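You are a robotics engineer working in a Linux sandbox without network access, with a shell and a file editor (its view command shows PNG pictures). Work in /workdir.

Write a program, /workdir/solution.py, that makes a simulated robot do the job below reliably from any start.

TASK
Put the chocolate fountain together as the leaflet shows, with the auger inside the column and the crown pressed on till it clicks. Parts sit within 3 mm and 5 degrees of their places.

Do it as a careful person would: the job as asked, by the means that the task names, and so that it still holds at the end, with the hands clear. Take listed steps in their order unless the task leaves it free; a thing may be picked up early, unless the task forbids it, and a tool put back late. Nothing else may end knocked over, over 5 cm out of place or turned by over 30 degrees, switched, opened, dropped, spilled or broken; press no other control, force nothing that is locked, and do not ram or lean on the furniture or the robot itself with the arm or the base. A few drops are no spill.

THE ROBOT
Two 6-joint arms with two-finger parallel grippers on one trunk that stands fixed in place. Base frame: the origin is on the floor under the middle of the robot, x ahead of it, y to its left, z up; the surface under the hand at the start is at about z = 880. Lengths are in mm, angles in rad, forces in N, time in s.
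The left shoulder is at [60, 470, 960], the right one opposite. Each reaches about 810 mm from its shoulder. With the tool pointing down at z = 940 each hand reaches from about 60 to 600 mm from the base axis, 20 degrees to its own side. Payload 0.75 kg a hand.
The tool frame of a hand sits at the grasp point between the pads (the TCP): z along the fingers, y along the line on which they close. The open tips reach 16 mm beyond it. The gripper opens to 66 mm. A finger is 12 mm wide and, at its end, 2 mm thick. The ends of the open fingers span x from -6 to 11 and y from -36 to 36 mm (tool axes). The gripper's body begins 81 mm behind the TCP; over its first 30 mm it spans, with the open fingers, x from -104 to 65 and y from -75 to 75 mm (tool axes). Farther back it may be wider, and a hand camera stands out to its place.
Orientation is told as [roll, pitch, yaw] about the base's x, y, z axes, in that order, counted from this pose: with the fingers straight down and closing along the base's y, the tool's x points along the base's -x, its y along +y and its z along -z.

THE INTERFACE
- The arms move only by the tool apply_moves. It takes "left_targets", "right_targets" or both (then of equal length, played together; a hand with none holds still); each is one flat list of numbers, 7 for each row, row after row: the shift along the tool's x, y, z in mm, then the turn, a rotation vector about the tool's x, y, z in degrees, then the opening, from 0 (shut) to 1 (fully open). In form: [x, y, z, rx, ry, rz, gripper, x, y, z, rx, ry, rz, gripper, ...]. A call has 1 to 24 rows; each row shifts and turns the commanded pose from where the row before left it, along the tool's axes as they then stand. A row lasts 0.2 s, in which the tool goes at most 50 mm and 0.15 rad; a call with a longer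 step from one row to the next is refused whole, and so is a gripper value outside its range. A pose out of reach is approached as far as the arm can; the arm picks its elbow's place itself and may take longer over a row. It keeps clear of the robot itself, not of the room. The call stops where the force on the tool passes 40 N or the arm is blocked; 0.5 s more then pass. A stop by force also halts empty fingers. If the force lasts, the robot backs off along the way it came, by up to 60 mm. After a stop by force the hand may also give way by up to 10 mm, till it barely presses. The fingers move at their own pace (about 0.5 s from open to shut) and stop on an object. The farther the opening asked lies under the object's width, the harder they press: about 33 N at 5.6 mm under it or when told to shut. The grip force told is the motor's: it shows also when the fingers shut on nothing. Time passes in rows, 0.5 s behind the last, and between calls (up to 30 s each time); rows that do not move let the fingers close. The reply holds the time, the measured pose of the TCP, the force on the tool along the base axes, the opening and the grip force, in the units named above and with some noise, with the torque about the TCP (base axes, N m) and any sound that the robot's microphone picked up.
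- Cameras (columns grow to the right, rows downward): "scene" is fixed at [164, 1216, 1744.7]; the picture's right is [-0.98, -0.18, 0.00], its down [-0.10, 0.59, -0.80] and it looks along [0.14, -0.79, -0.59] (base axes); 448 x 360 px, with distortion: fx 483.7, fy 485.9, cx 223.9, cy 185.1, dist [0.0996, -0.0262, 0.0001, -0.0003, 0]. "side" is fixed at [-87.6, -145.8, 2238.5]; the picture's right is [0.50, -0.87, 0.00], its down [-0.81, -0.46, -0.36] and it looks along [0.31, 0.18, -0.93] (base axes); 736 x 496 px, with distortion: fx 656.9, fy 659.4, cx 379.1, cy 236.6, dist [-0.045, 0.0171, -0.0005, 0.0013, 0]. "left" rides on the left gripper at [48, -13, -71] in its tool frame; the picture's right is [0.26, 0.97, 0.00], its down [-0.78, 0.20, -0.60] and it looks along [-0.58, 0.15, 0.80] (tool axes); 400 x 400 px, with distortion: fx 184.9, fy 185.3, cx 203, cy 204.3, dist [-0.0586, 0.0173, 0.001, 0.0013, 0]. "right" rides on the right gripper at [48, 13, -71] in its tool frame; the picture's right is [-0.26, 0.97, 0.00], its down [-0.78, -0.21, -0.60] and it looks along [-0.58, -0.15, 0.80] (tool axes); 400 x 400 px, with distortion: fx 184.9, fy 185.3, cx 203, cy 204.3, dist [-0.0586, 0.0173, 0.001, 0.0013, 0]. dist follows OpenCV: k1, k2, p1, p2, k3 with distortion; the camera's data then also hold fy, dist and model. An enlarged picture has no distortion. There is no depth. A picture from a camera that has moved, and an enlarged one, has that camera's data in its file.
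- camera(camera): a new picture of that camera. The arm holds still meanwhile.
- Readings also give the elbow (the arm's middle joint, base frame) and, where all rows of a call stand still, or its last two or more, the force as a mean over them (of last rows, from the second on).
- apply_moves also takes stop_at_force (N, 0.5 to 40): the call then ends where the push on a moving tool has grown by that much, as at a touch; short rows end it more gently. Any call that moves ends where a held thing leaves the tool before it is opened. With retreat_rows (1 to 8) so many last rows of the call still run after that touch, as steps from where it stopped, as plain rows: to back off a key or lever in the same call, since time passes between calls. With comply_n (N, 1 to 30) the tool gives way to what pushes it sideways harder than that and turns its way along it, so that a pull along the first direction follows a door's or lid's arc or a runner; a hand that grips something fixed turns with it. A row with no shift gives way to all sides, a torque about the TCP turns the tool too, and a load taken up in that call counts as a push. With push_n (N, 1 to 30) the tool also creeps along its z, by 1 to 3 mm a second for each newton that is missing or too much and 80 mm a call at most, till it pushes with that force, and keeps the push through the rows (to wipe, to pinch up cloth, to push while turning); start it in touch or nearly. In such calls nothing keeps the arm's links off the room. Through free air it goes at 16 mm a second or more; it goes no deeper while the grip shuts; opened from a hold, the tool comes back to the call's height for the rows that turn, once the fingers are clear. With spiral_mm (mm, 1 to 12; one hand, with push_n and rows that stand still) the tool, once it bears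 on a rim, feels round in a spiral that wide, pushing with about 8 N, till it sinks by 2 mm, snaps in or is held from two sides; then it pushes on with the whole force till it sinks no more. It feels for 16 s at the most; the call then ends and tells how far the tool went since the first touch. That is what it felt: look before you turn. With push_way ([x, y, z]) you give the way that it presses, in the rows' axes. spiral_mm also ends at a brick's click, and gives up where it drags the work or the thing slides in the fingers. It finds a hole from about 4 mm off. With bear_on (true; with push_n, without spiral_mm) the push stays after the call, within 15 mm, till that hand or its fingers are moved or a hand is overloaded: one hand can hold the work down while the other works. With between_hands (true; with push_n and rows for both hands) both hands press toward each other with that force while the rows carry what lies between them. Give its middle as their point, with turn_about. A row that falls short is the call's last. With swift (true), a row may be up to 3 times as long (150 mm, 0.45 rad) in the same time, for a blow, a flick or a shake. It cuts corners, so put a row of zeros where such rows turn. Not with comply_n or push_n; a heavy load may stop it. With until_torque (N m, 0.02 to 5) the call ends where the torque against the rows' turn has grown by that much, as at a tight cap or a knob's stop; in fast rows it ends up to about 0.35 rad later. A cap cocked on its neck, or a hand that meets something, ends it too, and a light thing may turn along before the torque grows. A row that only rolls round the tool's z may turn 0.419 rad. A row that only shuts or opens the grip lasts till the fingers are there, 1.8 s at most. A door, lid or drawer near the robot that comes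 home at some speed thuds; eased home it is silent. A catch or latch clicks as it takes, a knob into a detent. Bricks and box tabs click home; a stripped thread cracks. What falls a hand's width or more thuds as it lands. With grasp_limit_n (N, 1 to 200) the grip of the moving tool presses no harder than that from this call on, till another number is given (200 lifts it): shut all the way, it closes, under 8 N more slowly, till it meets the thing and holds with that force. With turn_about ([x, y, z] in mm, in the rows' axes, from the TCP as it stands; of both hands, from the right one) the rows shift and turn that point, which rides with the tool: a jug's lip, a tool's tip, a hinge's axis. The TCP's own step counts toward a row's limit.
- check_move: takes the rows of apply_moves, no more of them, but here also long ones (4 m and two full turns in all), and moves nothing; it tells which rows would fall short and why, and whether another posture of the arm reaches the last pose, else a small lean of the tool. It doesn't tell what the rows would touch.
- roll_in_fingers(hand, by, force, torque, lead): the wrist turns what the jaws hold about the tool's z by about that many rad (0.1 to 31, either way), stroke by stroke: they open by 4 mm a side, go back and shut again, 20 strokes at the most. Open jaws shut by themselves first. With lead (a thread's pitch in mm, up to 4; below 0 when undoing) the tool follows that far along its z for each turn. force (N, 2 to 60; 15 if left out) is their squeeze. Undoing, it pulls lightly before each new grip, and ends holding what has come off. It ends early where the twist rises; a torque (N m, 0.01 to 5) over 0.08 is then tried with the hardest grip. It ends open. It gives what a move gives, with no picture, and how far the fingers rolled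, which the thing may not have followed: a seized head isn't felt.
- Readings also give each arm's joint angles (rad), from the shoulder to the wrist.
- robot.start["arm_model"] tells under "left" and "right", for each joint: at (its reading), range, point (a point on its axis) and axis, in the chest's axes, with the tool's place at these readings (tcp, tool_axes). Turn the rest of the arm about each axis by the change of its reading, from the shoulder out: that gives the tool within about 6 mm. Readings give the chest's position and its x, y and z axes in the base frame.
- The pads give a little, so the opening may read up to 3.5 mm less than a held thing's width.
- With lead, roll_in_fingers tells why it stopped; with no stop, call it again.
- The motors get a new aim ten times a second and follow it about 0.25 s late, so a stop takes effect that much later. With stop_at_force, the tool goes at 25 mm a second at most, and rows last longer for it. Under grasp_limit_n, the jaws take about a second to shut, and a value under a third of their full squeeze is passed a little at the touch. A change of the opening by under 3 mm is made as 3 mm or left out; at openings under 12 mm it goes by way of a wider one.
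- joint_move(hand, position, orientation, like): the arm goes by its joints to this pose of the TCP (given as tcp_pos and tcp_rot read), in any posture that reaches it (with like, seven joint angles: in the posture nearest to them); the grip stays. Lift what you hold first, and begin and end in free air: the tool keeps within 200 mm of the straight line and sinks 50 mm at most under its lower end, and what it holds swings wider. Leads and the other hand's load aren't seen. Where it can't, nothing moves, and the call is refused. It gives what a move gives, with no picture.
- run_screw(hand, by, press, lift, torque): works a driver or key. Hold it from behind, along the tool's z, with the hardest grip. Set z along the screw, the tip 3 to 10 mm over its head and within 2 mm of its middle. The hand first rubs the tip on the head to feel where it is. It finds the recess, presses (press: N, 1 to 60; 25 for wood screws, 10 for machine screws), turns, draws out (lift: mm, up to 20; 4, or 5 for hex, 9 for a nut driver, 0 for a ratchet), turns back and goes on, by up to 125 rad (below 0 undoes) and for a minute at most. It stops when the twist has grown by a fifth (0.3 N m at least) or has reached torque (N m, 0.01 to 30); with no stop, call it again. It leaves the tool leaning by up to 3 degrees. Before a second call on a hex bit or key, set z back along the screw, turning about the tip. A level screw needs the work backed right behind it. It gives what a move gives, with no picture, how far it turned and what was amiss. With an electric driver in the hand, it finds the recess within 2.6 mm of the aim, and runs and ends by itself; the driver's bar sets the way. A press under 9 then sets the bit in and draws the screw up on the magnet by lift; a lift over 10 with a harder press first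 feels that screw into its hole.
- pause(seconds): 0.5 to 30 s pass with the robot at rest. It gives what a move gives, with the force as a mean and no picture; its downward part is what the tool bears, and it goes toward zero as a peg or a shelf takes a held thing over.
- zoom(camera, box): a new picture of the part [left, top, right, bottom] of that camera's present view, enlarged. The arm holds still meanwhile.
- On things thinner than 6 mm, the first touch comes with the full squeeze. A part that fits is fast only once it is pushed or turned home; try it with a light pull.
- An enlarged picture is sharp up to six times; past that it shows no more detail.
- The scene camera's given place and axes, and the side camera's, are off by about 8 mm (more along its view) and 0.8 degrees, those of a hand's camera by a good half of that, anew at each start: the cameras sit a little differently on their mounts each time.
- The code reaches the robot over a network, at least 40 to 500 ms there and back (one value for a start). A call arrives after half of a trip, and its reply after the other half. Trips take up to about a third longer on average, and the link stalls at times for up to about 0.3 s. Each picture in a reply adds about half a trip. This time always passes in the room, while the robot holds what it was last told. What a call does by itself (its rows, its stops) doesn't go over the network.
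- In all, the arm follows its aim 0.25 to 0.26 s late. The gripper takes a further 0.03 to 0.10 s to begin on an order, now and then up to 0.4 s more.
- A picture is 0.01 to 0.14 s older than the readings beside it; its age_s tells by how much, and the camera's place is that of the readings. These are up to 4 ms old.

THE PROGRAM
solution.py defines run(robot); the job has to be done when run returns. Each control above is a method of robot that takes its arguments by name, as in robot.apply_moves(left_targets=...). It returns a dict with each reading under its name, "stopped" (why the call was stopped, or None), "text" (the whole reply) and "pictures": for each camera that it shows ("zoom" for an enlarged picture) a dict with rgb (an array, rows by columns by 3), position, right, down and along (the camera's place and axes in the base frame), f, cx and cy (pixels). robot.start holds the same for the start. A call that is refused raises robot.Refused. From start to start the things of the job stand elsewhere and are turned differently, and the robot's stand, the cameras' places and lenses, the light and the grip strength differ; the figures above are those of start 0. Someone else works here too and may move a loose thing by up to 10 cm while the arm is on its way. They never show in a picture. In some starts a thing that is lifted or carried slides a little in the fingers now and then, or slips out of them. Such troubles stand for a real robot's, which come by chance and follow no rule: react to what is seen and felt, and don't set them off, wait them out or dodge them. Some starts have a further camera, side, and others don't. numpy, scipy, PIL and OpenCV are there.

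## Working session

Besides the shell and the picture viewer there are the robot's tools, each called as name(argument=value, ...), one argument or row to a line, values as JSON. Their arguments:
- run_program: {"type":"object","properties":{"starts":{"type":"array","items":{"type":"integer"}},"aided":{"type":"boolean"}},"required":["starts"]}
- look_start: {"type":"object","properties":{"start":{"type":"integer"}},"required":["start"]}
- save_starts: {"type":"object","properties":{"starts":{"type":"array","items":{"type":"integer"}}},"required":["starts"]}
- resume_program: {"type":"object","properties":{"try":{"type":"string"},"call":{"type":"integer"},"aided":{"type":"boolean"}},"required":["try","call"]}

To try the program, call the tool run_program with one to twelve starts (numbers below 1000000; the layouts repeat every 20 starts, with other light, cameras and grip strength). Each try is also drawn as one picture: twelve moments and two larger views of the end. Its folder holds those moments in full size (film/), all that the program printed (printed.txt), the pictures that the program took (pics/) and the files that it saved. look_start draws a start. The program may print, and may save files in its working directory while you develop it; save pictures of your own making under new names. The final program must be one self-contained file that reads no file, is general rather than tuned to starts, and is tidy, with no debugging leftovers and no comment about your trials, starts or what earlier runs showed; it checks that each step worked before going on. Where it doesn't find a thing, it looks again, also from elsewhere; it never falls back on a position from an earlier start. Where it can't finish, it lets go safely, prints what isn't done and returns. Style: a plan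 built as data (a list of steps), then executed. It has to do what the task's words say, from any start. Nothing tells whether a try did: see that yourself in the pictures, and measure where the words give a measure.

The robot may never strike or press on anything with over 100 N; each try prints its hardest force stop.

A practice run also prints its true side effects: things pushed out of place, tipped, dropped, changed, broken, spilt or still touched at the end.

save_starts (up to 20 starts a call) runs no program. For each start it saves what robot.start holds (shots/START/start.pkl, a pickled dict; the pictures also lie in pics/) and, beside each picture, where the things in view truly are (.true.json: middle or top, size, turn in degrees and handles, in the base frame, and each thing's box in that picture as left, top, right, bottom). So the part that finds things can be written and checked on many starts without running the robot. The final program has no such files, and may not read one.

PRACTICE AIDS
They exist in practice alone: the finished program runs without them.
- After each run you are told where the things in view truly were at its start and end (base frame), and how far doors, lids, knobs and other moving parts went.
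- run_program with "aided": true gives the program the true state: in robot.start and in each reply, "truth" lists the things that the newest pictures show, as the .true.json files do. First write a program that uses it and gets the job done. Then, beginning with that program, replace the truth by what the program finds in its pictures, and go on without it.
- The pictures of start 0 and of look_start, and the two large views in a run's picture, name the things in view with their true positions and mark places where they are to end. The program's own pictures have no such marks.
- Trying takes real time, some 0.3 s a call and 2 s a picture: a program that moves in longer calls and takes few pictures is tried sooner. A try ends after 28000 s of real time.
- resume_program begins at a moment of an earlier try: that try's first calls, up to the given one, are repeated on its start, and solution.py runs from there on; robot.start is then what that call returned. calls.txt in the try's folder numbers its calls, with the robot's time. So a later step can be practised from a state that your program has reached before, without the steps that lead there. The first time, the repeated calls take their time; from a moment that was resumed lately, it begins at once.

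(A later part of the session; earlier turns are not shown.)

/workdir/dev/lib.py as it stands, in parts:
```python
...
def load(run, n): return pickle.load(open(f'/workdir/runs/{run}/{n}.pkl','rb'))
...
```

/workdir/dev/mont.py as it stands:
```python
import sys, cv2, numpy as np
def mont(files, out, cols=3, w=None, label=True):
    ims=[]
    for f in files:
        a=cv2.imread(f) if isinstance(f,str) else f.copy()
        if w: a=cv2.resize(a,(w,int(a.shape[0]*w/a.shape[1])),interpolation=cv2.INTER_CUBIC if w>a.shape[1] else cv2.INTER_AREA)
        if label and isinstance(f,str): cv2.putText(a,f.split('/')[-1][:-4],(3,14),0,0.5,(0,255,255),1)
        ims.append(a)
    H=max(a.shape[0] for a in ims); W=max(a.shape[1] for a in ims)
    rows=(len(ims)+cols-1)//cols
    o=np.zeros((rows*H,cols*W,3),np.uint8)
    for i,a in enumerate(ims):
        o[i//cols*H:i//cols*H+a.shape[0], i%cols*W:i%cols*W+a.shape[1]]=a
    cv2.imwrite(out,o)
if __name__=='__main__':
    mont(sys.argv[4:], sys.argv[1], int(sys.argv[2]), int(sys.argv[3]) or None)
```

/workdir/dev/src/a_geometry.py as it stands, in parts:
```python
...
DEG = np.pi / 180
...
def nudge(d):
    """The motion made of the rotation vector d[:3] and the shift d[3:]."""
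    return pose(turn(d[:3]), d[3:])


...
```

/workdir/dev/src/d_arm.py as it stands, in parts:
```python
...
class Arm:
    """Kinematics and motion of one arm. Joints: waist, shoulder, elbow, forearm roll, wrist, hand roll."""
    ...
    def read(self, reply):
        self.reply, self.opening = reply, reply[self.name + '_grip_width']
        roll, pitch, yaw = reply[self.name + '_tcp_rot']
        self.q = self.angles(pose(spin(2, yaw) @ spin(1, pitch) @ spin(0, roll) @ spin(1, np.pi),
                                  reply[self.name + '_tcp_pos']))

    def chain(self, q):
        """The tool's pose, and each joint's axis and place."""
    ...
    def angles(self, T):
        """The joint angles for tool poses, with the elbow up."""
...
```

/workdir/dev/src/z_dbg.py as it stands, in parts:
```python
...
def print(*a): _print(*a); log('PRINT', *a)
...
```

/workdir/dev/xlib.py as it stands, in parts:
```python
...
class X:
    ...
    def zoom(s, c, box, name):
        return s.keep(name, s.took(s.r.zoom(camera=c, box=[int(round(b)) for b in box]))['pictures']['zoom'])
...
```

run_program(
  starts=[1,15],
  aided=true,
)

```text
start 1: the program ran to its end; ended at 572 s after 512 calls; force stops 0; side effects: none; picture: runs/011_start1/film.png
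truly, at the start (base frame, mm): fountain base middle [390.0, 100.0, 936.0], turned -90.0 degrees; fountain basin middle [355.0, 400.0, 903.0], turned -90.0 degrees; fountain auger middle [303.0, 260.0, 961.0], turned -90.0 degrees; fountain column middle [435.0, 263.0, 971.0], turned -90.0 degrees; large fountain tier middle [377.0, -103.0, 903.0], turned -88.0 degrees; medium fountain tier middle [282.0, -215.0, 902.0], turned -88.0 degrees; small fountain tier middle [405.0, -250.0, 901.0], turned -88.0 degrees; fountain crown middle [260.0, -85.0, 899.0], turned -88.0 degrees; blue tray middle [337.0, -168.0, 886.0], turned -88.0 degrees; blue tray middle [363.0, 360.0, 891.0], turned -90.0 degrees; leaflet middle [578.0, -165.0, 1013.0], turned -90.0 degrees
truly, at the end (base frame, mm): fountain base middle [390.0, 100.0, 936.0], turned -90.0 degrees; fountain basin middle [391.0, 99.0, 970.0], turned -126.0 degrees; fountain auger middle [390.0, 100.0, 1050.0], turned -42.0 degrees; fountain column middle [392.0, 99.0, 1042.0], turned -100.0 degrees; large fountain tier middle [392.0, 99.0, 1008.0], turned -113.0 degrees; medium fountain tier middle [392.0, 99.0, 1051.0], turned -37.0 degrees; small fountain tier middle [391.0, 99.0, 1090.0], turned -33.0 degrees; fountain crown middle [391.0, 99.0, 1131.0], turned -94.0 degrees; blue tray middle [337.0, -168.0, 886.0], turned -88.0 degrees; leaflet middle [578.0, -165.0, 1013.0], turned -90.0 degrees; chocolate chip jar middle [727.0, 79.0, 1236.0], turned -90.0 degrees; wooden jar lid middle [727.0, 79.0, 1288.0], turned -90.0 degrees; blue tray middle [363.0, 360.0, 891.0], turned -90.0 degrees; chopped peanut jar middle [727.0, -53.0, 1236.0], turned -90.0 degrees; wooden jar lid middle [727.0, -53.0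, 1286.0], turned -90.0 degrees; cracker bag middle [727.0, 152.0, 994.0], turned -90.0 degrees
truly, parts that move: kitchen scale tare button slides from 0 (shut) to 2 (open) mm: -0 at the start, -0 to -0 on the way, -0 at the end; top right pantry counter drawer slides from 0 (shut) to 705 (open) mm: 0 at the start, 0 to 0 on the way, 0 at the end
cpu 52 calls 512 pics 276 clock 571

start 15: the program ran to its end; ended at 110 s after 80 calls; force stops 0; side effects: none; picture: runs/011_start15/film.png
truly, at the start (base frame, mm): fountain base middle [390.0, 0.0, 936.0], turned -90.0 degrees; fountain basin middle [352.0, 313.0, 903.0], turned -92.0 degrees; fountain auger middle [296.0, 175.0, 961.0], turned -92.0 degrees; fountain column middle [601.0, 191.0, 966.0], turned 172.0 degrees; large fountain tier middle [388.0, -200.0, 903.0], turned -92.0 degrees; medium fountain tier middle [287.0, -306.0, 902.0], turned -92.0 degrees; small fountain tier middle [407.0, -349.0, 901.0], turned -92.0 degrees; fountain crown middle [254.0, -190.0, 899.0], turned -75.0 degrees; blue tray middle [344.0, -263.0, 886.0], turned -92.0 degrees; leaflet middle [578.0, -265.0, 1013.0], turned -90.0 degrees; blue tray middle [359.0, 273.0, 891.0], turned -92.0 degrees; kitchen scale tare button middle [514.0, 335.0, 899.0], slid to -0.0 (shut 0.0, open 2.0); chopped peanut jar middle [728.0, -153.0, 1236.0], turned -90.0 degrees; jar lid middle [749.0, -143.0, 1045.0], turned -87.0 degrees; wafer pack middle [723.0, -241.0, 975.0], turned -93.0 degrees; wooden jar lid middle [728.0, -153.0, 1286.0], turned -90.0 degrees
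truly, at the end (base frame, mm): fountain base middle [390.0, 0.0, 936.0], turned -90.0 degrees; fountain basin middle [349.0, 314.0, 903.0], turned -91.0 degrees; fountain auger middle [296.0, 175.0, 961.0], turned -92.0 degrees; fountain column middle [601.0, 191.0, 966.0], turned 172.0 degrees; large fountain tier middle [388.0, -200.0, 903.0], turned -92.0 degrees; medium fountain tier middle [287.0, -306.0, 902.0], turned -92.0 degrees; small fountain tier middle [407.0, -349.0, 901.0], turned -92.0 degrees; fountain crown middle [254.0, -190.0, 899.0], turned -75.0 degrees; blue tray middle [359.0, 273.0, 891.0], turned -92.0 degrees; kitchen scale tare button middle [514.0, 335.0, 899.0], slid to -0.0 (shut 0.0, open 2.0); ramekin middle [370.0, 560.0, 903.0], turned -90.0 degrees; kitchen scale middle [600.0, 390.0, 889.0], turned -90.0 degrees; ramekin middle [500.0, 570.0, 903.0], turned -90.0 degrees; blue tray middle [344.0, -263.0, 886.0], turned -92.0 degrees; leaflet middle [578.0, -265.0, 1013.0], turned -90.0 degrees; jar lid middle [550.0, -530.0, 972.0], turned -80.0 degrees
truly, parts that move: kitchen scale tare button slides from 0 (shut) to 2 (open) mm: -0 at the start, -0 to -0 on the way, -0 at the end; nut mill crank turns from 0 (shut) to 360 (open) degrees: 0 at the start, 0 to 0 on the way, 0 at the end
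Traceback (most recent call last):
  File "solution.py", line 1182, in run
    try: _run(_Robot(robot))
         ~~~~^^^^^^^^^^^^^^^
  File "solution.py", line 1115, in run
    fitter.fit(seat)
    ~~~~~~~~~~^^^^^^
  File "solution.py", line 1079, in fit
    start = self.take(name, hold)
  File "solution.py", line 1000, in take
    self.straight(arm, shift(z=50) @ world[arm.name])
    ~~~~~~~~~~~~~^^^^^^^^^^^^^^^^^^^^^^^^^^^^^^^^^^^^
  File "solution.py", line 696, in straight
    self.run_through(arm, [T], pace)
    ~~~~~~~~~~~~~~~~^^^^^^^^^^^^^^^^
  File "solution.py", line 1151, in <lambda>
    old = getattr(cls, name); setattr(cls, name, lambda *a, **k: f(old, *a, **k))
                                                                 ~^^^^^^^^^^^^^^
  File "solution.py", line 1170, in _
    try: old(s, arm, corners, pace, **k)
         ~~~^^^^^^^^^^^^^^^^^^^^^^^^^^^^
  File "solution.py", line 691, in run_through
    arm.follow(self.world.motor_angles(arm, np.concatenate(path)), **options)
    ~~~~~~~~~~^^^^^^^^^^^^^^^^^^^^^^^^^^^^^^^^^^^^^^^^^^^^^^^^^^^^^^^^^^^^^^^
  File "solution.py", line 445, in follow
    self.play(rows + [np.zeros(6)])
    ~~~~~~~~~^^^^^^^^^^^^^^^^^^^^^^
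  File "solution.py", line 424, in play
    raise Trouble(f'the {self.name} arm stopped: {self.reply["stopped"]}')
<run_path>.Trouble: the left arm stopped: stopped in row 6 (left hand): the held thing left the tool; the commanded pose is now the measured one

cpu 7 calls 80 pics 47 clock 110
```

```bash
cd /workdir/runs; grep -A200 HOLD 011_start15/log.txt | cut -c1-160 | head -16; echo; grep "HOLD\|lined\|down\|seated\|DONE\|TEXT\|NO" 011_start1/log.txt | cut -c1-140 | awk '/down/{printf "%s:%s,%s,%s ", $4,$(NF-2),$(NF-1),$NF; d=1; next} {if(d)print ""; d=0; print}' | sed 's/\[//g; s/\]//g' | cut -c1-330
```

```text
  93.1 c72  HOLD basin left Grip(height=13, width=49, dip=62) cost 10 dip 66 yaws -28 -55 None
  99.4 c73    move l 1 to [331. 326. 969.] off [ 0.8 -0.8  0.7] 0.5deg bias [-3 -9  6  3 -3 -5] F [0.8, -1.3, 2.6] w 66.1
  99.4 c74    see#39 l basin box 299 ok 0.61 n300 d [-0.  -0.2] [-0.5  0.6  1.6] chi 1 err [ 3.4 -0.3 -0.4] lean 0.2/0
 102.1 c75    move l 1 to [343. 319. 937.] off [ 0.1  0.6 -0. ] 0.2deg bias [-2 -8  6  3 -4 -5] F [0.2, 0.1, 1.4] w 66.1
 102.1 c76    see#40 l basin box 400 ok 0.60 n223 d [0.3 0.2] [-0.4  0.5  0.9] chi 2 err [ 3.4 -0.2  0.3] lean 0.1/0
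 104.8 c77    move l 1 to [355. 313. 907.] off [ 0.2 -0.3  0.2] 0.4deg bias [-2 -8  5  0 -1  0] F [0.7, 0.9, 2.6] w 66.1
 104.8 c78    see#41 l basin box 400 ok 0.71 n177 d [0.4 0.2] [-0.3  0.1  0.3] chi 1 err [ 3.4 -0.3  0.6] lean 0.1/0
 109.5 c80  TEXT stopped in row 6 (left hand): the held thing left the tool; the commanded pose is now the measured one left joints allow a turn about the tool'
 109.5 c80  TROUBLE the left arm stopped: stopped in row 6 (left hand): the held thing left the tool; the commanded pose is now the measured one
 109.5 c80    move l 1 to [356. 312. 957.] off [-1.7 -1.  -6.4] 0.4deg bias [-2 -8  5  0 -1  0] F [0.5, -0.8, -0.3] w 0.0
 109.5 c80  PRINT Traceback (most recent call last):
  File "solution.py", line 1182, in run
    try: _run(_Robot(robot))
         ~~~~^^^^^^^^^^^^^^^
  File "solution.py", line 1115, in run
    fitter.fit(seat)

  66.9 c47    see#18 l large tier box 66 NO 0.41 n80 d -0. -0.  7.4 -9.8  4.5 chi 11 err 197.7 295.3  -3.4 lean 0.0/0
  66.9 c48    see#19 l medium tier box 66 NO 0.47 n24 d -0.  0. -3.7  2.7 -1.9 chi 2 err 293.8 406.6  -3.4 lean 0.0/0
  66.9 c49    see#20 l small tier box 66 NO None d 0. 0. 0. 0. 0. chi 0 err 178.3 442.3  -3.4 lean 0.0/0
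  66.9 c50    see#21 l small tier box 66 NO 0.20 n98 d -0.1  0.   0.4 -0.2 -1.8 chi 0 err -71.4 456.7  -3.4 lean 0.0/0
  66.9 c51    see#22 l small tier box 66 NO None d 0. 0. 0. 0. 0. chi 0 err  83.6 496.4  -3.4 lean 0.0/0
  66.9 c52    see#23 l crown box 66 NO None d 0. 0. 0. 0. 0. chi 0 err 331.5 269.5  -3.4 lean 0.0/0
  66.9 c53    see#24 l crown box 66 NO 0.24 n84 d -0. -0. 2.8 4.4 0.1 chi 2 err  85.2 290.7  -3.4 lean 0.0/0
  66.9 c54    see#25 l crown box 66 NO 0.21 n149 d -0. -0. -2.4  2.4 -3.3 chi 2 err 243.9 523.5  -3.4 lean 0.0/0
  66.9 c57    see#27 l medium tier box 66 NO 0.43 n24 d  0. -0. -0.1  0.9 -0.3 chi 0 err 295.6 408.2  -3.2 lean 0.0/0
  66.9 c58    see#28 l small tier box 66 NO None d 0. 0. 0. 0. 0. chi 0 err 174.3 442.6  -3.2 lean 0.0/0
  66.9 c59    see#29 l small tier box 66 NO 0.19 n102 d  0.  -0.1 5.2 4.6 1.7 chi 3 err -71.2 455.9  -3.2 lean 0.0/0
  66.9 c60    see#30 l crown box 66 NO None d 0. 0. 0. 0. 0. chi 0 err 327.3 269.8  -3.2 lean 0.0/0
  66.9 c61    see#31 l crown box 66 NO 0.24 n83 d  0.1 -0.   4.1  7.8 -1.4 chi 5 err  83.1 288.6  -3.2 lean 0.0/0
  66.9 c63    see#32 l medium tier box 66 NO 0.28 n155 d -0.1  0.1  1.3 -0.2 -0.5 chi 0 err  486.  1005.    -3.2 lean 0.0/0
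  66.9 c64    see#33 l small tier box 66 NO 0.23 n139 d -0.  -0.1 0.1 2.6 2.1 chi 1 err 330.1 987.8  -3.2 lean 0.0/0
  66.9 c65    see#34 l small tier box 66 NO 0.28 n136 d -0. -0. -1.  -0.3  0.1 chi 0 err  364.6 1041.1   -3.2 lean 0.0/0
  66.9 c66    see#35 l crown box 66 NO 0.26 n148 d -0.2  0.   2.4 -2.5 -0.4 chi 1 err 466.9 817.5  -3.2 lean 0.0/0
  66.9 c67    see#36 l crown box 66 NO 0.20 n148 d -0. -0.  0.3 -0.2 -1.  chi 0 err 260.  767.5  -3.2 lean 0.0/0
  66.9 c68    see#37 l crown box 66 NO 0.24 n149 d -0. -0. -4.4  2.2 -3.1 chi 3 err 245.8 524.1  -3.2 lean 0.0/0
  81.4 c72    see#38 r medium tier box 87 NO 0.14 n170 d  0.1 -0.1  0.1 -1.6  3.  chi 1 err -22.9 125.5  -3.2 lean 0.0/0
  81.4 c73    see#39 r medium tier box 102 NO 0.84 n88 d  0.3 -0.3 -2.7 -1.6  2.9 chi 2 err  6.2  6.7 -3.2 lean 0.0/0
  81.4 c74    see#40 r medium tier box 72 NO 0.30 n172 d -0. -0. -1.5 -1.7 -0.3 chi 0 err 237.3 -42.5  -3.2 lean 0.0/0
  81.4 c78    see#43 r medium tier box 72 NO 0.27 n172 d -0.1 -0.  -0.1  0.1  0.5 chi 0 err 236.7 -44.   -3.2 lean 0.0/0
  81.4 c79    see#44 r medium tier box 102 NO 0.84 n86 d  0.2 -0.2 -3.1 -1.7  2.2 chi 2 err  6.5  7.1 -3.2 lean 0.0/0
  81.4 c80    see#45 r medium tier box 66 NO 0.26 n160 d 0.  0.1  2.9 -3.7  1.2 chi 1 err  421.7 -111.    -3.2 lean 0.0/0
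  81.4 c82    see#46 r medium tier box 66 NO 0.22 n165 d  0.1 -0.1 6.4 0.  4.  chi 4 err 218.3 158.1  -3.2 lean 0.0/0
  81.4 c83    see#47 r medium tier box 102 NO 0.85 n85 d  0.2 -0.3 -4.  -1.5  2.1 chi 2 err  7.6  6.8 -3.2 lean 0.0/0
  81.4 c84    see#48 r medium tier box 66 NO 0.22 n159 d  0.  -0.1 2.  3.6 3.1 chi 2 err 325.  270.6  -3.2 lean 0.0/0
  97.3 c92    see#49 l medium tier box 66 NO 0.29 n56 d 0.1 0.1 -17.2  -0.5  -6.6 chi 20 err 188.8 217.4  -3.2 lean 0.0/0
  97.3 c93    see#50 l medium tier box 66 NO 0.85 n37 d  0.  -0.1 0.7 1.6 1.1 chi 0 err  4.5  2.  -3.2 lean 0.0/0
  97.3 c95    see#51 l medium tier box 66 NO 0.83 n36 d  0.  -0.1 0.8 3.6 0.9 chi 1 err  4.5  0.  -3.2 lean 0.0/0
  97.3 c97    see#52 l medium tier box 66 NO 0.50 n31 d -0.1 -0.1 -0.6 -0.8  1.6 chi 0 err 369.7 501.6  -3.2 lean 0.0/0
  97.3 c98    see#53 l medium tier box 66 NO 0.27 n59 d 0.1 0.1 -18.7  -3.   -6.5 chi 23 err 190.5 219.4  -3.2 lean 0.0/0
  97.3 c99    see#54 l medium tier box 74 NO 0.31 n59 d -0.   0.1 -10.7  14.8  -2.9 chi 17 err 271.2 497.1  -3.2 lean 0.0/0
 103.8 c102   see#55 l medium tier box 69 NO 0.45 n44 d  0.1 -0.2 -6.5 -6.5 -1.  chi 5 err 255.9 367.3  -3.2 lean 0.0/0
 103.8 c103   see#56 l medium tier box 66 NO 0.22 n119 d -0.1  0.  1.4 4.4 0.9 chi 1 err 587.1 751.1  -3.2 lean 0.0/0
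 103.8 c105   see#57 l medium tier box 68 NO 0.36 n24 d 0. 0. -6.5 -2.7 -1.4 chi 3 err 257.1 365.8  -3.2 lean 0.0/0
 103.8 c107   see#58 l medium tier box 66 NO 0.24 n139 d 0.  0.1 0.1 2.1 0.2 chi 0 err 590.4 749.   -3.2 lean 0.0/0
 103.8 c108   see#59 l medium tier box 66 NO 0.25 n158 d -0.1  0.1 -6.7 -3.9 -1.4 chi 3 err 431.6 936.7  -3.2 lean 0.0/0
 112.3 c112   see#60 r medium tier box 67 NO 0.21 n170 d  0.4 -0.1 -1.2  0.3  2.1 chi 1 err 336.9 118.5  -3.2 lean 0.0/0
 112.3 c113   see#61 r medium tier box 72 NO 0.19 n181 d 0.  0.1  0.6 -0.2 -1.  chi 0 err 231.8 164.8  -3.2 lean 0.0/0
 112.3 c114   see#62 r medium tier box 66 NO 0.24 n168 d -0.1  0.1 -13.4   1.6  -6.1 chi 14 err 349.1 254.   -3.2 lean 0.0/0
 112.3 c116   see#63 r medium tier box 66 NO 0.30 n118 d 0.  0.1  1.7 -3.7  0.2 chi 1 err 580.1 -50.3  -3.2 lean 0.0/0
 112.3 c117   see#64 r medium tier box 67 NO 0.25 n170 d -0.  -0.1 -0.3 -0.2  0.9 chi 0 err 337.7 119.   -3.2 lean 0.0/0
 112.3 c118   see#65 r medium tier box 73 NO 0.22 n146 d 0. 0.  2.6 -0.2  1.1 chi 1 err 358.6 -20.4  -3.2 lean 0.0/0
 121.4 c123   see#66 l medium tier box 66 NO 0.18 n183 d 0.3 0.1 -1.2 -1.5  3.3 chi 2 err  92.5 868.1  -3.2 lean 0.0/0
 121.4 c125   see#67 l medium tier box 66 NO 0.32 n96 d  0. -0. -0.7  0.7  0.6 chi 0 err 435.7 285.3  -3.2 lean 0.0/0
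 121.4 c127   see#68 l medium tier box 66 NO 0.19 n181 d  0. -0. 3.8 0.8 3.  chi 2 err  92.5 868.7  -3.2 lean 0.0/0
 121.4 c128   see#69 l medium tier box 66 NO 0.24 n173 d  0.  -0.1 -8.7  4.7 -0.9 chi 5 err 206.9 878.8  -3.2 lean 0.0/0
 128.1 c132 HOLD basin left Grip(height=13, width=49, dip=62) cost 10 dip 66 yaws -12 -48 None
 161.2 c150   see#78 l base box 304 NO None d 0. 0. 0. 0. 0. chi 0 err -0.8  6.4  0.1 lean 0.0/0
 164.7 c154   see#82 l base box 362 NO 0.69 n38 d  0.1 -0.2 -0.2 -0.1 -0.2 chi 1 err -0.9  6.3  0.6 lean 0.0/0
 164.7 c154    lined -2.83 -3.22 26.18 0.03793155732974284
 167.3 c158   see#86 l base box 357 NO 0.63 n38 d  0.1 -0.3 -0.2 -0.2 -0.1 chi 1 err -1.   6.3  0.8 lean 0.0/0
 167.3 c158    lined -0.77  0.16 27.65 0.16182833489619455
24:-1.28,0.6,22.34 21:0.45,0.04,20.63 18:-0.28,19.3, 15:-0.94,18.7, 
 173.4 c165    seated?  0.64 -0.71 18.48 0.11636297323602263
 176.1 c169   see#94 l base box 361 NO 0.64 n37 d  0.  -0.1 -0.   0.  -0.1 chi 0 err -1.1  6.3  1.  lean 0.0/0
 176.1 c169    lined  0.11  0.4  27.76 0.01526186340521978
24:0.39,-0.38,24.86 21:-0.51,21.2, 18:0.9,-0.65,18.52 15:0.04,-0.36,16.45 5:0.38,-0.89,5.06 1:0.03,0.16,2.21 -2:0.58,-0.9,0.57 -5:0.67,-0.89,0.47 
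 188.4 c180    seated?  0.63 -0.63  0.56 0.250101547319852
 195.1 c185 DONE basin  0.44 -0.82  0.58 0.1746917953523111
 195.1 c185 HOLD auger left Grip(height=57, width=25.5, dip=38) cost 7 dip 38 yaws -71 -28 None
 224.2 c208    lined -0.3   0.18 23.58 0.2647458793964088
20:0.75,-0.68,19.89 17:0.21,16.3, 14:0.71,-0.07,16.01 11:1.99,-1.02,15.28 
 230.2 c215    seated?  0.93 -0.23 15.13 0.3486342403201701
 232.5 c219    lined -0.51  0.61 21.05 0.4184759370211107
20:-0.64,21.2, 17:0.63,0.64,16.63 14:-0.17,-0.08,13.74 11:-0.15,-0.26,10.85 1:-0.13,-0.05,1.16 -2:-0.31,-0.32,-0.56 -5:0.32,-0.52,-0.66 
 242.8 c229    seated? -0.19 -0.15 -0.51 0.03586638882197236
 249.6 c234 DONE auger -0.41 -0.02 -0.53 0.07271351523418547
 249.6 c234 HOLD column left Grip(height=75, width=47.4, dip=25) cost 7 dip 25 yaws -58 -68 None
 273.2 c249   see#134 l auger box 199 NO None d 0. 0. 0. 0. 0. chi 0 err -2.   6.1  0.8 lean 0.3/0
 276.6 c253   see#138 l auger box 222 NO None d 0. 0. 0. 0. 0. chi 0 err -1.9  6.1  0.8 lean 0.2/0
 279.7 c257   see#142 l auger box 222 NO None d 0. 0. 0. 0. 0. chi 0 err -2.   6.2  0.8 lean 0.2/0
 282.8 c261   see#146 l auger box 238 NO None d 0. 0. 0. 0. 0. chi 0 err -2.   6.3  0.9 lean 0.1/0
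 285.8 c265   see#150 l auger box 307 NO None d 0. 0. 0. 0. 0. chi 0 err -2.1  6.3  0.9 lean 0.1/0
 289.6 c268   see#152 r auger box 203 NO None d 0. 0. 0. 0. 0. chi 0 err -2.1  6.3  0.9 lean 0.1/0
 289.6 c269   see#154 l auger box 366 NO None d 0. 0. 0. 0. 0. chi 0 err -2.1  6.4  1.  lean 0.1/0
 289.6 c269    lined -0.27 -1.2  22.49 0.22628823650781427
 291.7 c272   see#156 r auger box 202 NO None d 0. 0. 0. 0. 0. chi 0 err -2.1  6.4  1.  lean 0.1/0
 291.7 c273   see#158 l auger box 366 NO None d 0. 0. 0. 0. 0. chi 0 err -2.1  6.4  1.  lean 0.1/0
 291.7 c273    lined -0.94  0.5  21.39 0.20951434056190574
 294.3 c276   see#160 r auger box 201 NO None d 0. 0. 0. 0. 0. chi 0 err -4.1  7.4  1.  lean 0.1/1
 294.3 c277   see#162 l auger box 363 NO None d 0. 0. 0. 0. 0. chi 0 err -4.2  7.4  1.  lean 0.1/2
 294.3 c277    lined  1.8   0.35 24.82 0.37194521316826834
 296.4 c280   see#164 r auger box 203 NO None d 0. 0. 0. 0. 0. chi 0 err -2.2  6.4  1.  lean 0.1/0
 296.4 c281   see#166 l auger box 367 NO None d 0. 0. 0. 0. 0. chi 0 err -2.2  6.4  1.  lean 0.1/0
 296.4 c281    lined -1.15 -0.48 20.78 0.1105382226707585
20:-0.39,1.2,19.72 17:0.47,17., 14:0.36,-1.01,16.11 11:0.6,-1.02,13.37 1:0.46,-0.37,2.89 -2:0.59,-0.37,0.93 -5:1.38,-1.05,0.83 
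 306.9 c290   see#168 r auger box 205 NO None d 0. 0. 0. 0. 0. chi 0 err -2.2  6.4  1.  lean 0.1/0
 306.9 c291   see#170 l auger box 359 NO None d 0. 0. 0. 0. 0. chi 0 err -2.2  6.4  0.9 lean 0.1/0
 306.9 c291    seated?  0.97 -0.54  1.26 0.3686938578502493
 313.4 c296 DONE column  0.65 -0.19  0.94 0.3110427277953998
 313.4 c296 HOLD large tier left Grip(height=30.5, width=55, dip=36) cost 20 dip 48 yaws -21 -48 None
 349.0 c314   see#180 l column box 149 NO None d 0. 0. 0. 0. 0. chi 0 err -2.2  6.8  0.5 lean 0.1/0
 352.0 c318   see#184 l column box 205 NO None d 0. 0. 0. 0. 0. chi 0 err -2.2  6.8  0.6 lean 0.1/0
 358.9 c326    lined  0.65  1.1  45.99 0.1118577540018014
 360.9 c330    lined -0.22  0.86 42.95 0.42521038698368224
 363.1 c334    lined -0.62 -0.68 45.19 0.2975516326852809
 365.2 c338    lined -0.13 -0.19 46.13 0.2860547810707463
42:0.08,0.52,42.55 39:0.06,0.22,39.34 36:-0.41,0.17,36.06 33:-0.36,-0.29,33.38 23:-0.16,-0.02,23.99 13:0.42,0.32,12.86 3:-0.14,0.05,3.56 0:0.1,0.35,0.46 -3:0.97,-0.77,0.52 
 379.2 c350    seated?  0.95 -0.33  0.21 0.41825324351171445
 385.9 c355 DONE large tier  0.29 -0.2   0.53 0.2973324595409727
 385.9 c355 HOLD medium tier right Grip(height=28.5, width=48.6, dip=36) cost 11 dip 32 yaws 9 60 None
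 422.2 c379   see#221 r large tier box 336 NO None d 0. 0. 0. 0. 0. chi 0 err -3.2  6.4  0.2 lean 0.1/0
 425.9 c383   see#225 r large tier box 377 NO None d 0. 0. 0. 0. 0. chi 0 err -3.2  6.3  0.3 lean 0.1/0
 425.9 c383    lined  0.55 -0.02 43.81 0.17566256240604594
40:0.7,-0.54,39.36 37:0.23,-0.37,36.41 34:0.79,-0.24,36.63 
 430.4 c389   see#229 r large tier box 386 NO None d 0. 0. 0. 0. 0. chi 0 err -3.2  6.3  0.3 lean 0.1/0
 430.4 c389    seated?  0.74 -0.1  36.25 0.13691311170565193
 432.9 c393   see#233 r large tier box 366 NO None d 0. 0. 0. 0. 0. chi 0 err -3.2  6.3  0.3 lean 0.1/0
 432.9 c393    lined -1.1  -0.28 41.97 0.23103126892097672
 435.0 c397   see#237 r large tier box 375 NO None d 0. 0. 0. 0. 0. chi 0 err -3.2  6.3  0.3 lean 0.1/0
 435.0 c397    lined  0.17 -0.38 42.35 0.2891258025007873
40:1.01,-0.96,42.19 37:-0.23,0.39,36.91 34:-0.11,0.65,35.84 31:-0.15,0.93,31.26 21:0.67,21.4, 11:-0.96,0.91,12.71 1:0.58,0.21,3.04 -2:0.81,1.3, -5:0.56,1.06,1.11 
 449.0 c409   see#241 r large tier box 400 NO None d 0. 0. 0. 0. 0. chi 0 err -3.2  6.3  0.3 lean 0.1/0
 449.0 c409    seated? 0.76 1.16 1.39 0.7562117150126343
 456.3 c414 DONE medium tier 0.   1.14 1.16 0.26931999296468245
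 456.3 c414 HOLD small tier right Grip(height=26.5, width=42.2, dip=38) cost 16 dip 34 yaws 3 60 None
 481.2 c431   see#251 r medium tier box 277 NO None d 0. 0. 0. 0. 0. chi 0 err -1.8  5.7 -0.8 lean 0.1/0
 484.3 c435   see#255 r medium tier box 289 NO None d 0. 0. 0. 0. 0. chi 0 err -1.8  5.8 -0.8 lean 0.1/0
 484.3 c435    lined -1.54  0.36 45.87 0.16470706555545941
 486.4 c439   see#259 r medium tier box 299 NO None d 0. 0. 0. 0. 0. chi 0 err -1.8  5.8 -0.8 lean 0.1/0
 486.4 c439    lined  0.43 -0.89 46.28 0.10296814937701419
 488.5 c443   see#263 r medium tier box 301 NO None d 0. 0. 0. 0. 0. chi 0 err -1.8  5.8 -0.8 lean 0.1/0
 488.5 c443    lined  0.96  0.04 46.8  0.21092835246503855
 490.6 c447   see#267 r medium tier box 295 NO None d 0. 0. 0. 0. 0. chi 0 err -1.8  5.9 -0.7 lean 0.1/0
 490.6 c447    lined -0.15  0.36 45.9  0.07366681467014931
43:-0.46,0.28,42.16 40:-0.76,0.54,39.69 37:-0.6,0.45,36.51 34:-0.66,-0.04,34.15 24:-0.33,0.21,24.62 14:0.12,0.43,13.96 4:0.14,-0.17,4.28 1:0.25,0.04,1.09 -2:0.29,0.03,1.27 
 504.0 c459   see#271 r medium tier box 344 NO None d 0. 0. 0. 0. 0. chi 0 err -1.8  5.9 -0.7 lean 0.1/0
 504.0 c459    seated?  0.46 -0.07  0.99 0.44073175284641175
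 511.3 c464 DONE small tier -0.15  0.03  0.86 0.18054807246864574
 511.3 c464 HOLD crown left Grip(height=23, width=56, dip=42) cost 4 dip 42 yaws -40 -48 None
 551.5 c489    lined  1.49  0.66 19.4  0.8322430341218966
 553.5 c493    lined  0.6   1.03 17.74 0.15841485119699097
 555.6 c497    lined -0.13  0.07 16.33 0.16767645054856226
14:0.64,14.1, 11:-0.42,-0.56,10.17 8:-0.16,-0.47,7.43 5:-0.33,0.06,4.71 1:-0.32,-0.07,0.51 -2:-0.45,0.17,0.37 -5:1.41,-1.2,0.48 
 565.0 c507    seated?  1.38 -0.53  0.19 1.2119789229779028
 571.4 c512 DONE crown  0.2  -0.06 -0.01 0.11825718039809022
```

View /workdir/runs/011_start1/film.png

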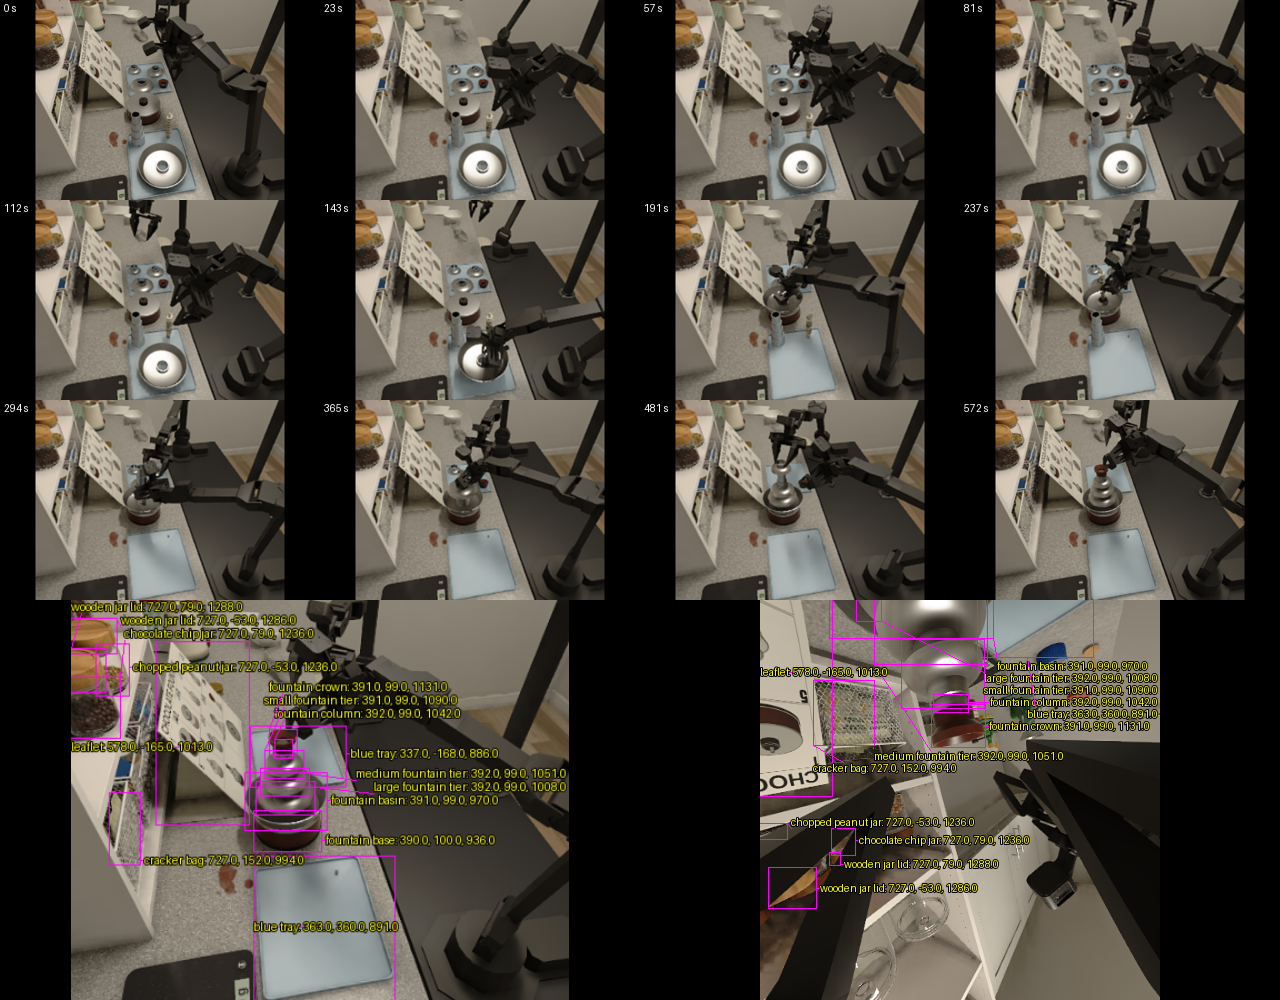

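```bash
cd /workdir/dev; cat > t15.py <<'EOF'
from lib import *
for run in ('011_start15','010_start15','011_start1'):
    M=load(run,'dbg')['moves']; keys=set()
    for h,rows,r in M:
        keys|=set(r)
        if rows[-1,6]==0 and abs(rows[:,:6]).max()==0: print(run,r['clock'],h,r[h+'_grip_width'],r[h+'_gripper_force'])
print([k for k in keys if not k.startswith(('left_','right_'))])
for h,rows,r in M[-8:]: print(r['clock'],h,r[h+'_contact_force'],r[h+'_grip_width'],[l for l in r['text'].split('\n') if not l.startswith(('left','right','chest','clock','truth'))])
# stiffness
st=pickle.load(open('/workdir/shots/1/start.pkl','rb'))
for hand in ('left','right'):
    arm=Arm(types.SimpleNamespace(start=st),hand); C=arm.chain(arm.q)[0]; L=[];Tq=[];Q=[]
    for h,rows,r in M:
        if h!=hand: continue
        for row in rows: C=C@nudge(np.r_[row[3:6]*DEG,row[:3]])
        arm.read(r); T,ax,pl=arm.chain(arm.q); F=np.array(r[h+'_contact_force']); Mo=np.array(r[h+'_torque'])
        L.append(arm.angles(C)-arm.q); Tq.append((np.cross(ax,T[:3,3]-pl)@F)/1000+ax@Mo); Q.append(arm.q)
    L,Tq,Q=map(np.array,(L,Tq,Q)); near=norm(np.diff(Q,axis=0),axis=1)<.08; dL,dT=np.diff(L,axis=0)[near]*1e3,np.diff(Tq,axis=0)[near]
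    print(hand,near.sum(),'mrad per Nm',(dL*dT).sum(0)/(dT*dT).sum(0),(dL*dL).sum(0)/(dT*dL).sum(0),'corr',[round(np.corrcoef(dL[:,j],dT[:,j])[0,1],2) for j in range(6)])
EOF
python t15.py; grep -n "" ../runs/011_start1/calls.txt | sed -n 500,512p
```

```text
011_start15 107.0 left 48.4 33.0
010_start15 112.8 left 48.4 33.0
011_start1 140.9 left 47.9 32.7
011_start1 209.9 left 23.8 33.2
011_start1 262.4 left 46.4 33.2
011_start1 331.8 left 54.9 32.7
011_start1 398.7 right 48.3 32.8
011_start1 468.2 right 42.0 32.9
011_start1 527.3 left 53.4 32.8
['chest position', 'clock', 'text', "right joints allow a turn about the tool's z of", "left joints allow a turn about the tool's z of", 'chest axes', 'stopped']
560.2 left [4.1, -4.7, 3.2] 53.0 []
561.2 left [4.0, -4.2, 3.3] 53.0 []
562.5 left [4.9, -3.5, 2.7] 53.0 []
563.6 left [2.3, -4.1, 2.3] 53.0 []
565.0 left [1.1, -0.8, 9.2] 53.0 []
567.1 left [0.4, 0.8, 5.2] 53.0 []
568.5 left [-1.2, 1.7, -0.4] 65.9 []
571.4 left [0.1, 0.9, -2.9] 65.9 []
left 93 mrad per Nm [ -4.02  -4.66  -4.71  -6.78  -0.35 -19.99] [ -19.05  -12.64   -7.46 -157.47 -187.36 -818.58] corr [np.float64(-0.46), np.float64(-0.61), np.float64(-0.79), np.float64(-0.21), np.float64(-0.04), np.float64(-0.16)]
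right 43 mrad per Nm [ -0.74  -0.27  -2.43  -3.86  -0.17 -21.72] [-101.85 -778.46   -7.49 -382.66  -94.87 -329.54] corr [np.float64(-0.08), np.float64(-0.02), np.float64(-0.57), np.float64(-0.1), np.float64(-0.04), np.float64(-0.26)]
500:500 560.2 s apply_moves
501:501 561.2 s apply_moves
502:502 562.5 s apply_moves
503:503 563.6 s apply_moves
504:504 565.0 s apply_moves
505:505 565.2 s zoom
506:506 565.5 s zoom
507:507 565.9 s zoom
508:508 567.1 s apply_moves
509:509 568.5 s apply_moves
510:510 571.4 s apply_moves
511:511 571.6 s zoom
512:512 571.9 s zoom
```

```bash
cd /workdir; cat > solution.py <<'EOF'
import numpy as np
from scipy.spatial.transform import Rotation as Ro
def show(r,tag):
    print(tag,r['clock'],r['left_tcp_pos'],r['left_tcp_rot'],r['left_contact_force'],r['left_torque'],r['left_grip_width'],r['stopped'],[l for l in r['text'].split('\n') if not l.startswith(('left','right','chest','clock','truth'))],[k for k in r if not k.startswith(('left','right','chest','clock','truth','text','stopped','pictures'))])
def run(robot):
    r=robot.start; show(r,'start')
    R=Ro.from_euler('xyz',r['left_tcp_rot']).as_matrix()@np.diag([-1,1,-1]); d=R.T@[0,0,-1]
    for k in range(7):
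        r=robot.apply_moves(left_targets=[*map(float,d*1.5),0,0,0,0]*2+[0]*7); show(r,k)
        if r['stopped'] or 'click' in r['text']: break
    robot.zoom(camera='right',box=[100,50,300,250])
    r=robot.apply_moves(left_targets=[*map(float,-d*(k+1)*1.5),0,0,0,0]*2+[0]*7); show(r,'back')
    for k in range(4):
        r=robot.apply_moves(left_targets=[*map(float,-d*1.5),0,0,0,0]*2+[0]*7); show(r,'up')
EOF
```

```text
(no output)
```

resume_program(
  try="011_start1",
  call=503,
  aided=true,
)

```text
start 1: the program ran to its end; ended at 579 s after 13 calls; force stops 0; side effects: fountain crown is still touched; picture: runs/012_start1/film.png
truly, at the start (base frame, mm): fountain base middle [390.0, 100.0, 936.0], turned -90.0 degrees; fountain basin middle [355.0, 400.0, 903.0], turned -90.0 degrees; fountain auger middle [303.0, 260.0, 961.0], turned -90.0 degrees; fountain column middle [435.0, 263.0, 971.0], turned -90.0 degrees; large fountain tier middle [377.0, -103.0, 903.0], turned -88.0 degrees; medium fountain tier middle [282.0, -215.0, 902.0], turned -88.0 degrees; small fountain tier middle [405.0, -250.0, 901.0], turned -88.0 degrees; fountain crown middle [260.0, -85.0, 899.0], turned -88.0 degrees; blue tray middle [337.0, -168.0, 886.0], turned -88.0 degrees; blue tray middle [363.0, 360.0, 891.0], turned -90.0 degrees; leaflet middle [578.0, -165.0, 1013.0], turned -90.0 degrees
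truly, at the end (base frame, mm): fountain base middle [390.0, 100.0, 936.0], turned -90.0 degrees; fountain basin middle [391.0, 99.0, 970.0], turned -126.0 degrees; fountain auger middle [390.0, 100.0, 1050.0], turned -42.0 degrees; fountain column middle [391.0, 101.0, 1042.0], turned -101.0 degrees; large fountain tier middle [391.0, 100.0, 1009.0], turned -114.0 degrees; medium fountain tier middle [391.0, 101.0, 1051.0], turned -38.0 degrees; small fountain tier middle [391.0, 101.0, 1090.0], turned -29.0 degrees; fountain crown middle [389.0, 105.0, 1142.0], turned -94.0 degrees; blue tray middle [337.0, -168.0, 886.0], turned -88.0 degrees; chocolate chip jar middle [727.0, 79.0, 1236.0], turned -90.0 degrees; wooden jar lid middle [727.0, 79.0, 1288.0], turned -90.0 degrees; leaflet middle [578.0, -165.0, 1013.0], turned -90.0 degrees; blue tray middle [363.0, 360.0, 891.0], turned -90.0 degrees; chopped peanut jar middle [727.0, -53.0, 1236.0], turned -90.0 degrees; jar lid middle [748.0, 38.0, 1044.0], turned -90.0 degrees; cracker bag middle [727.0, 152.0, 994.0], turned -90.0 degrees
truly, parts that move: kitchen scale tare button slides from 0 (shut) to 2 (open) mm: -0 at the start, -0 to -0 on the way, -0 at the end; top right pantry counter drawer slides from 0 (shut) to 705 (open) mm: 0 at the start, 0 to 0 on the way, 0 at the end
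start 563.6 [386.1, 102.3, 1156.5] [-0.075, -0.834, -0.782] [3.8, -4.3, 3.6] [0.07, 0.08, 0.06] 53.0 None [] ['arm_model']
0 564.8 [386.2, 102.4, 1156.6] [-0.076, -0.843, -0.782] [3.7, -4.3, 4.2] [0.1, 0.1, 0.03] 53.0 None [] []
1 566.1 [386.0, 102.8, 1156.7] [-0.077, -0.853, -0.78] [2.6, -4.3, 5.9] [0.07, 0.05, 0.04] 53.0 None [] []
2 567.3 [385.6, 103.3, 1156.6] [-0.078, -0.861, -0.781] [2.9, -3.8, 7.7] [0.12, 0.07, 0.05] 53.0 None [] []
3 568.6 [385.9, 103.1, 1156.7] [-0.08, -0.868, -0.778] [1.6, -3.1, 8.6] [0.1, 0.06, 0.05] 53.0 None [] []
4 569.9 [385.9, 103.1, 1156.7] [-0.08, -0.873, -0.778] [1.1, -2.5, 8.8] [0.19, 0.11, 0.04] 53.0 None [] []
5 571.1 [386.0, 103.3, 1156.7] [-0.08, -0.88, -0.776] [1.3, -2.4, 11.9] [0.18, 0.09, 0.03] 53.0 None [] []
6 572.4 [385.8, 103.6, 1156.8] [-0.082, -0.888, -0.777] [1.1, -1.9, 11.5] [0.19, 0.11, 0.06] 53.0 None [] []
back 573.9 [383.6, 106.9, 1157.6] [-0.079, -0.84, -0.777] [-2.0, 3.6, -2.5] [-0.07, -0.05, -0.09] 53.0 None [] []
up 575.2 [383.7, 106.6, 1158.5] [-0.077, -0.834, -0.777] [-3.1, 2.9, -3.7] [-0.05, -0.05, -0.06] 53.0 None [] []
up 576.5 [384.1, 106.6, 1161.1] [-0.075, -0.834, -0.778] [-3.4, 3.8, -4.1] [-0.03, -0.06, -0.06] 53.0 None [] []
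up 577.8 [383.6, 106.9, 1163.5] [-0.075, -0.833, -0.78] [-4.0, 2.4, -3.8] [-0.02, -0.04, 0.0] 53.0 None [] []
up 579.1 [383.5, 106.9, 1167.2] [-0.075, -0.834, -0.778] [-2.7, 3.2, -3.5] [-0.01, -0.03, 0.01] 53.2 None [] []
```

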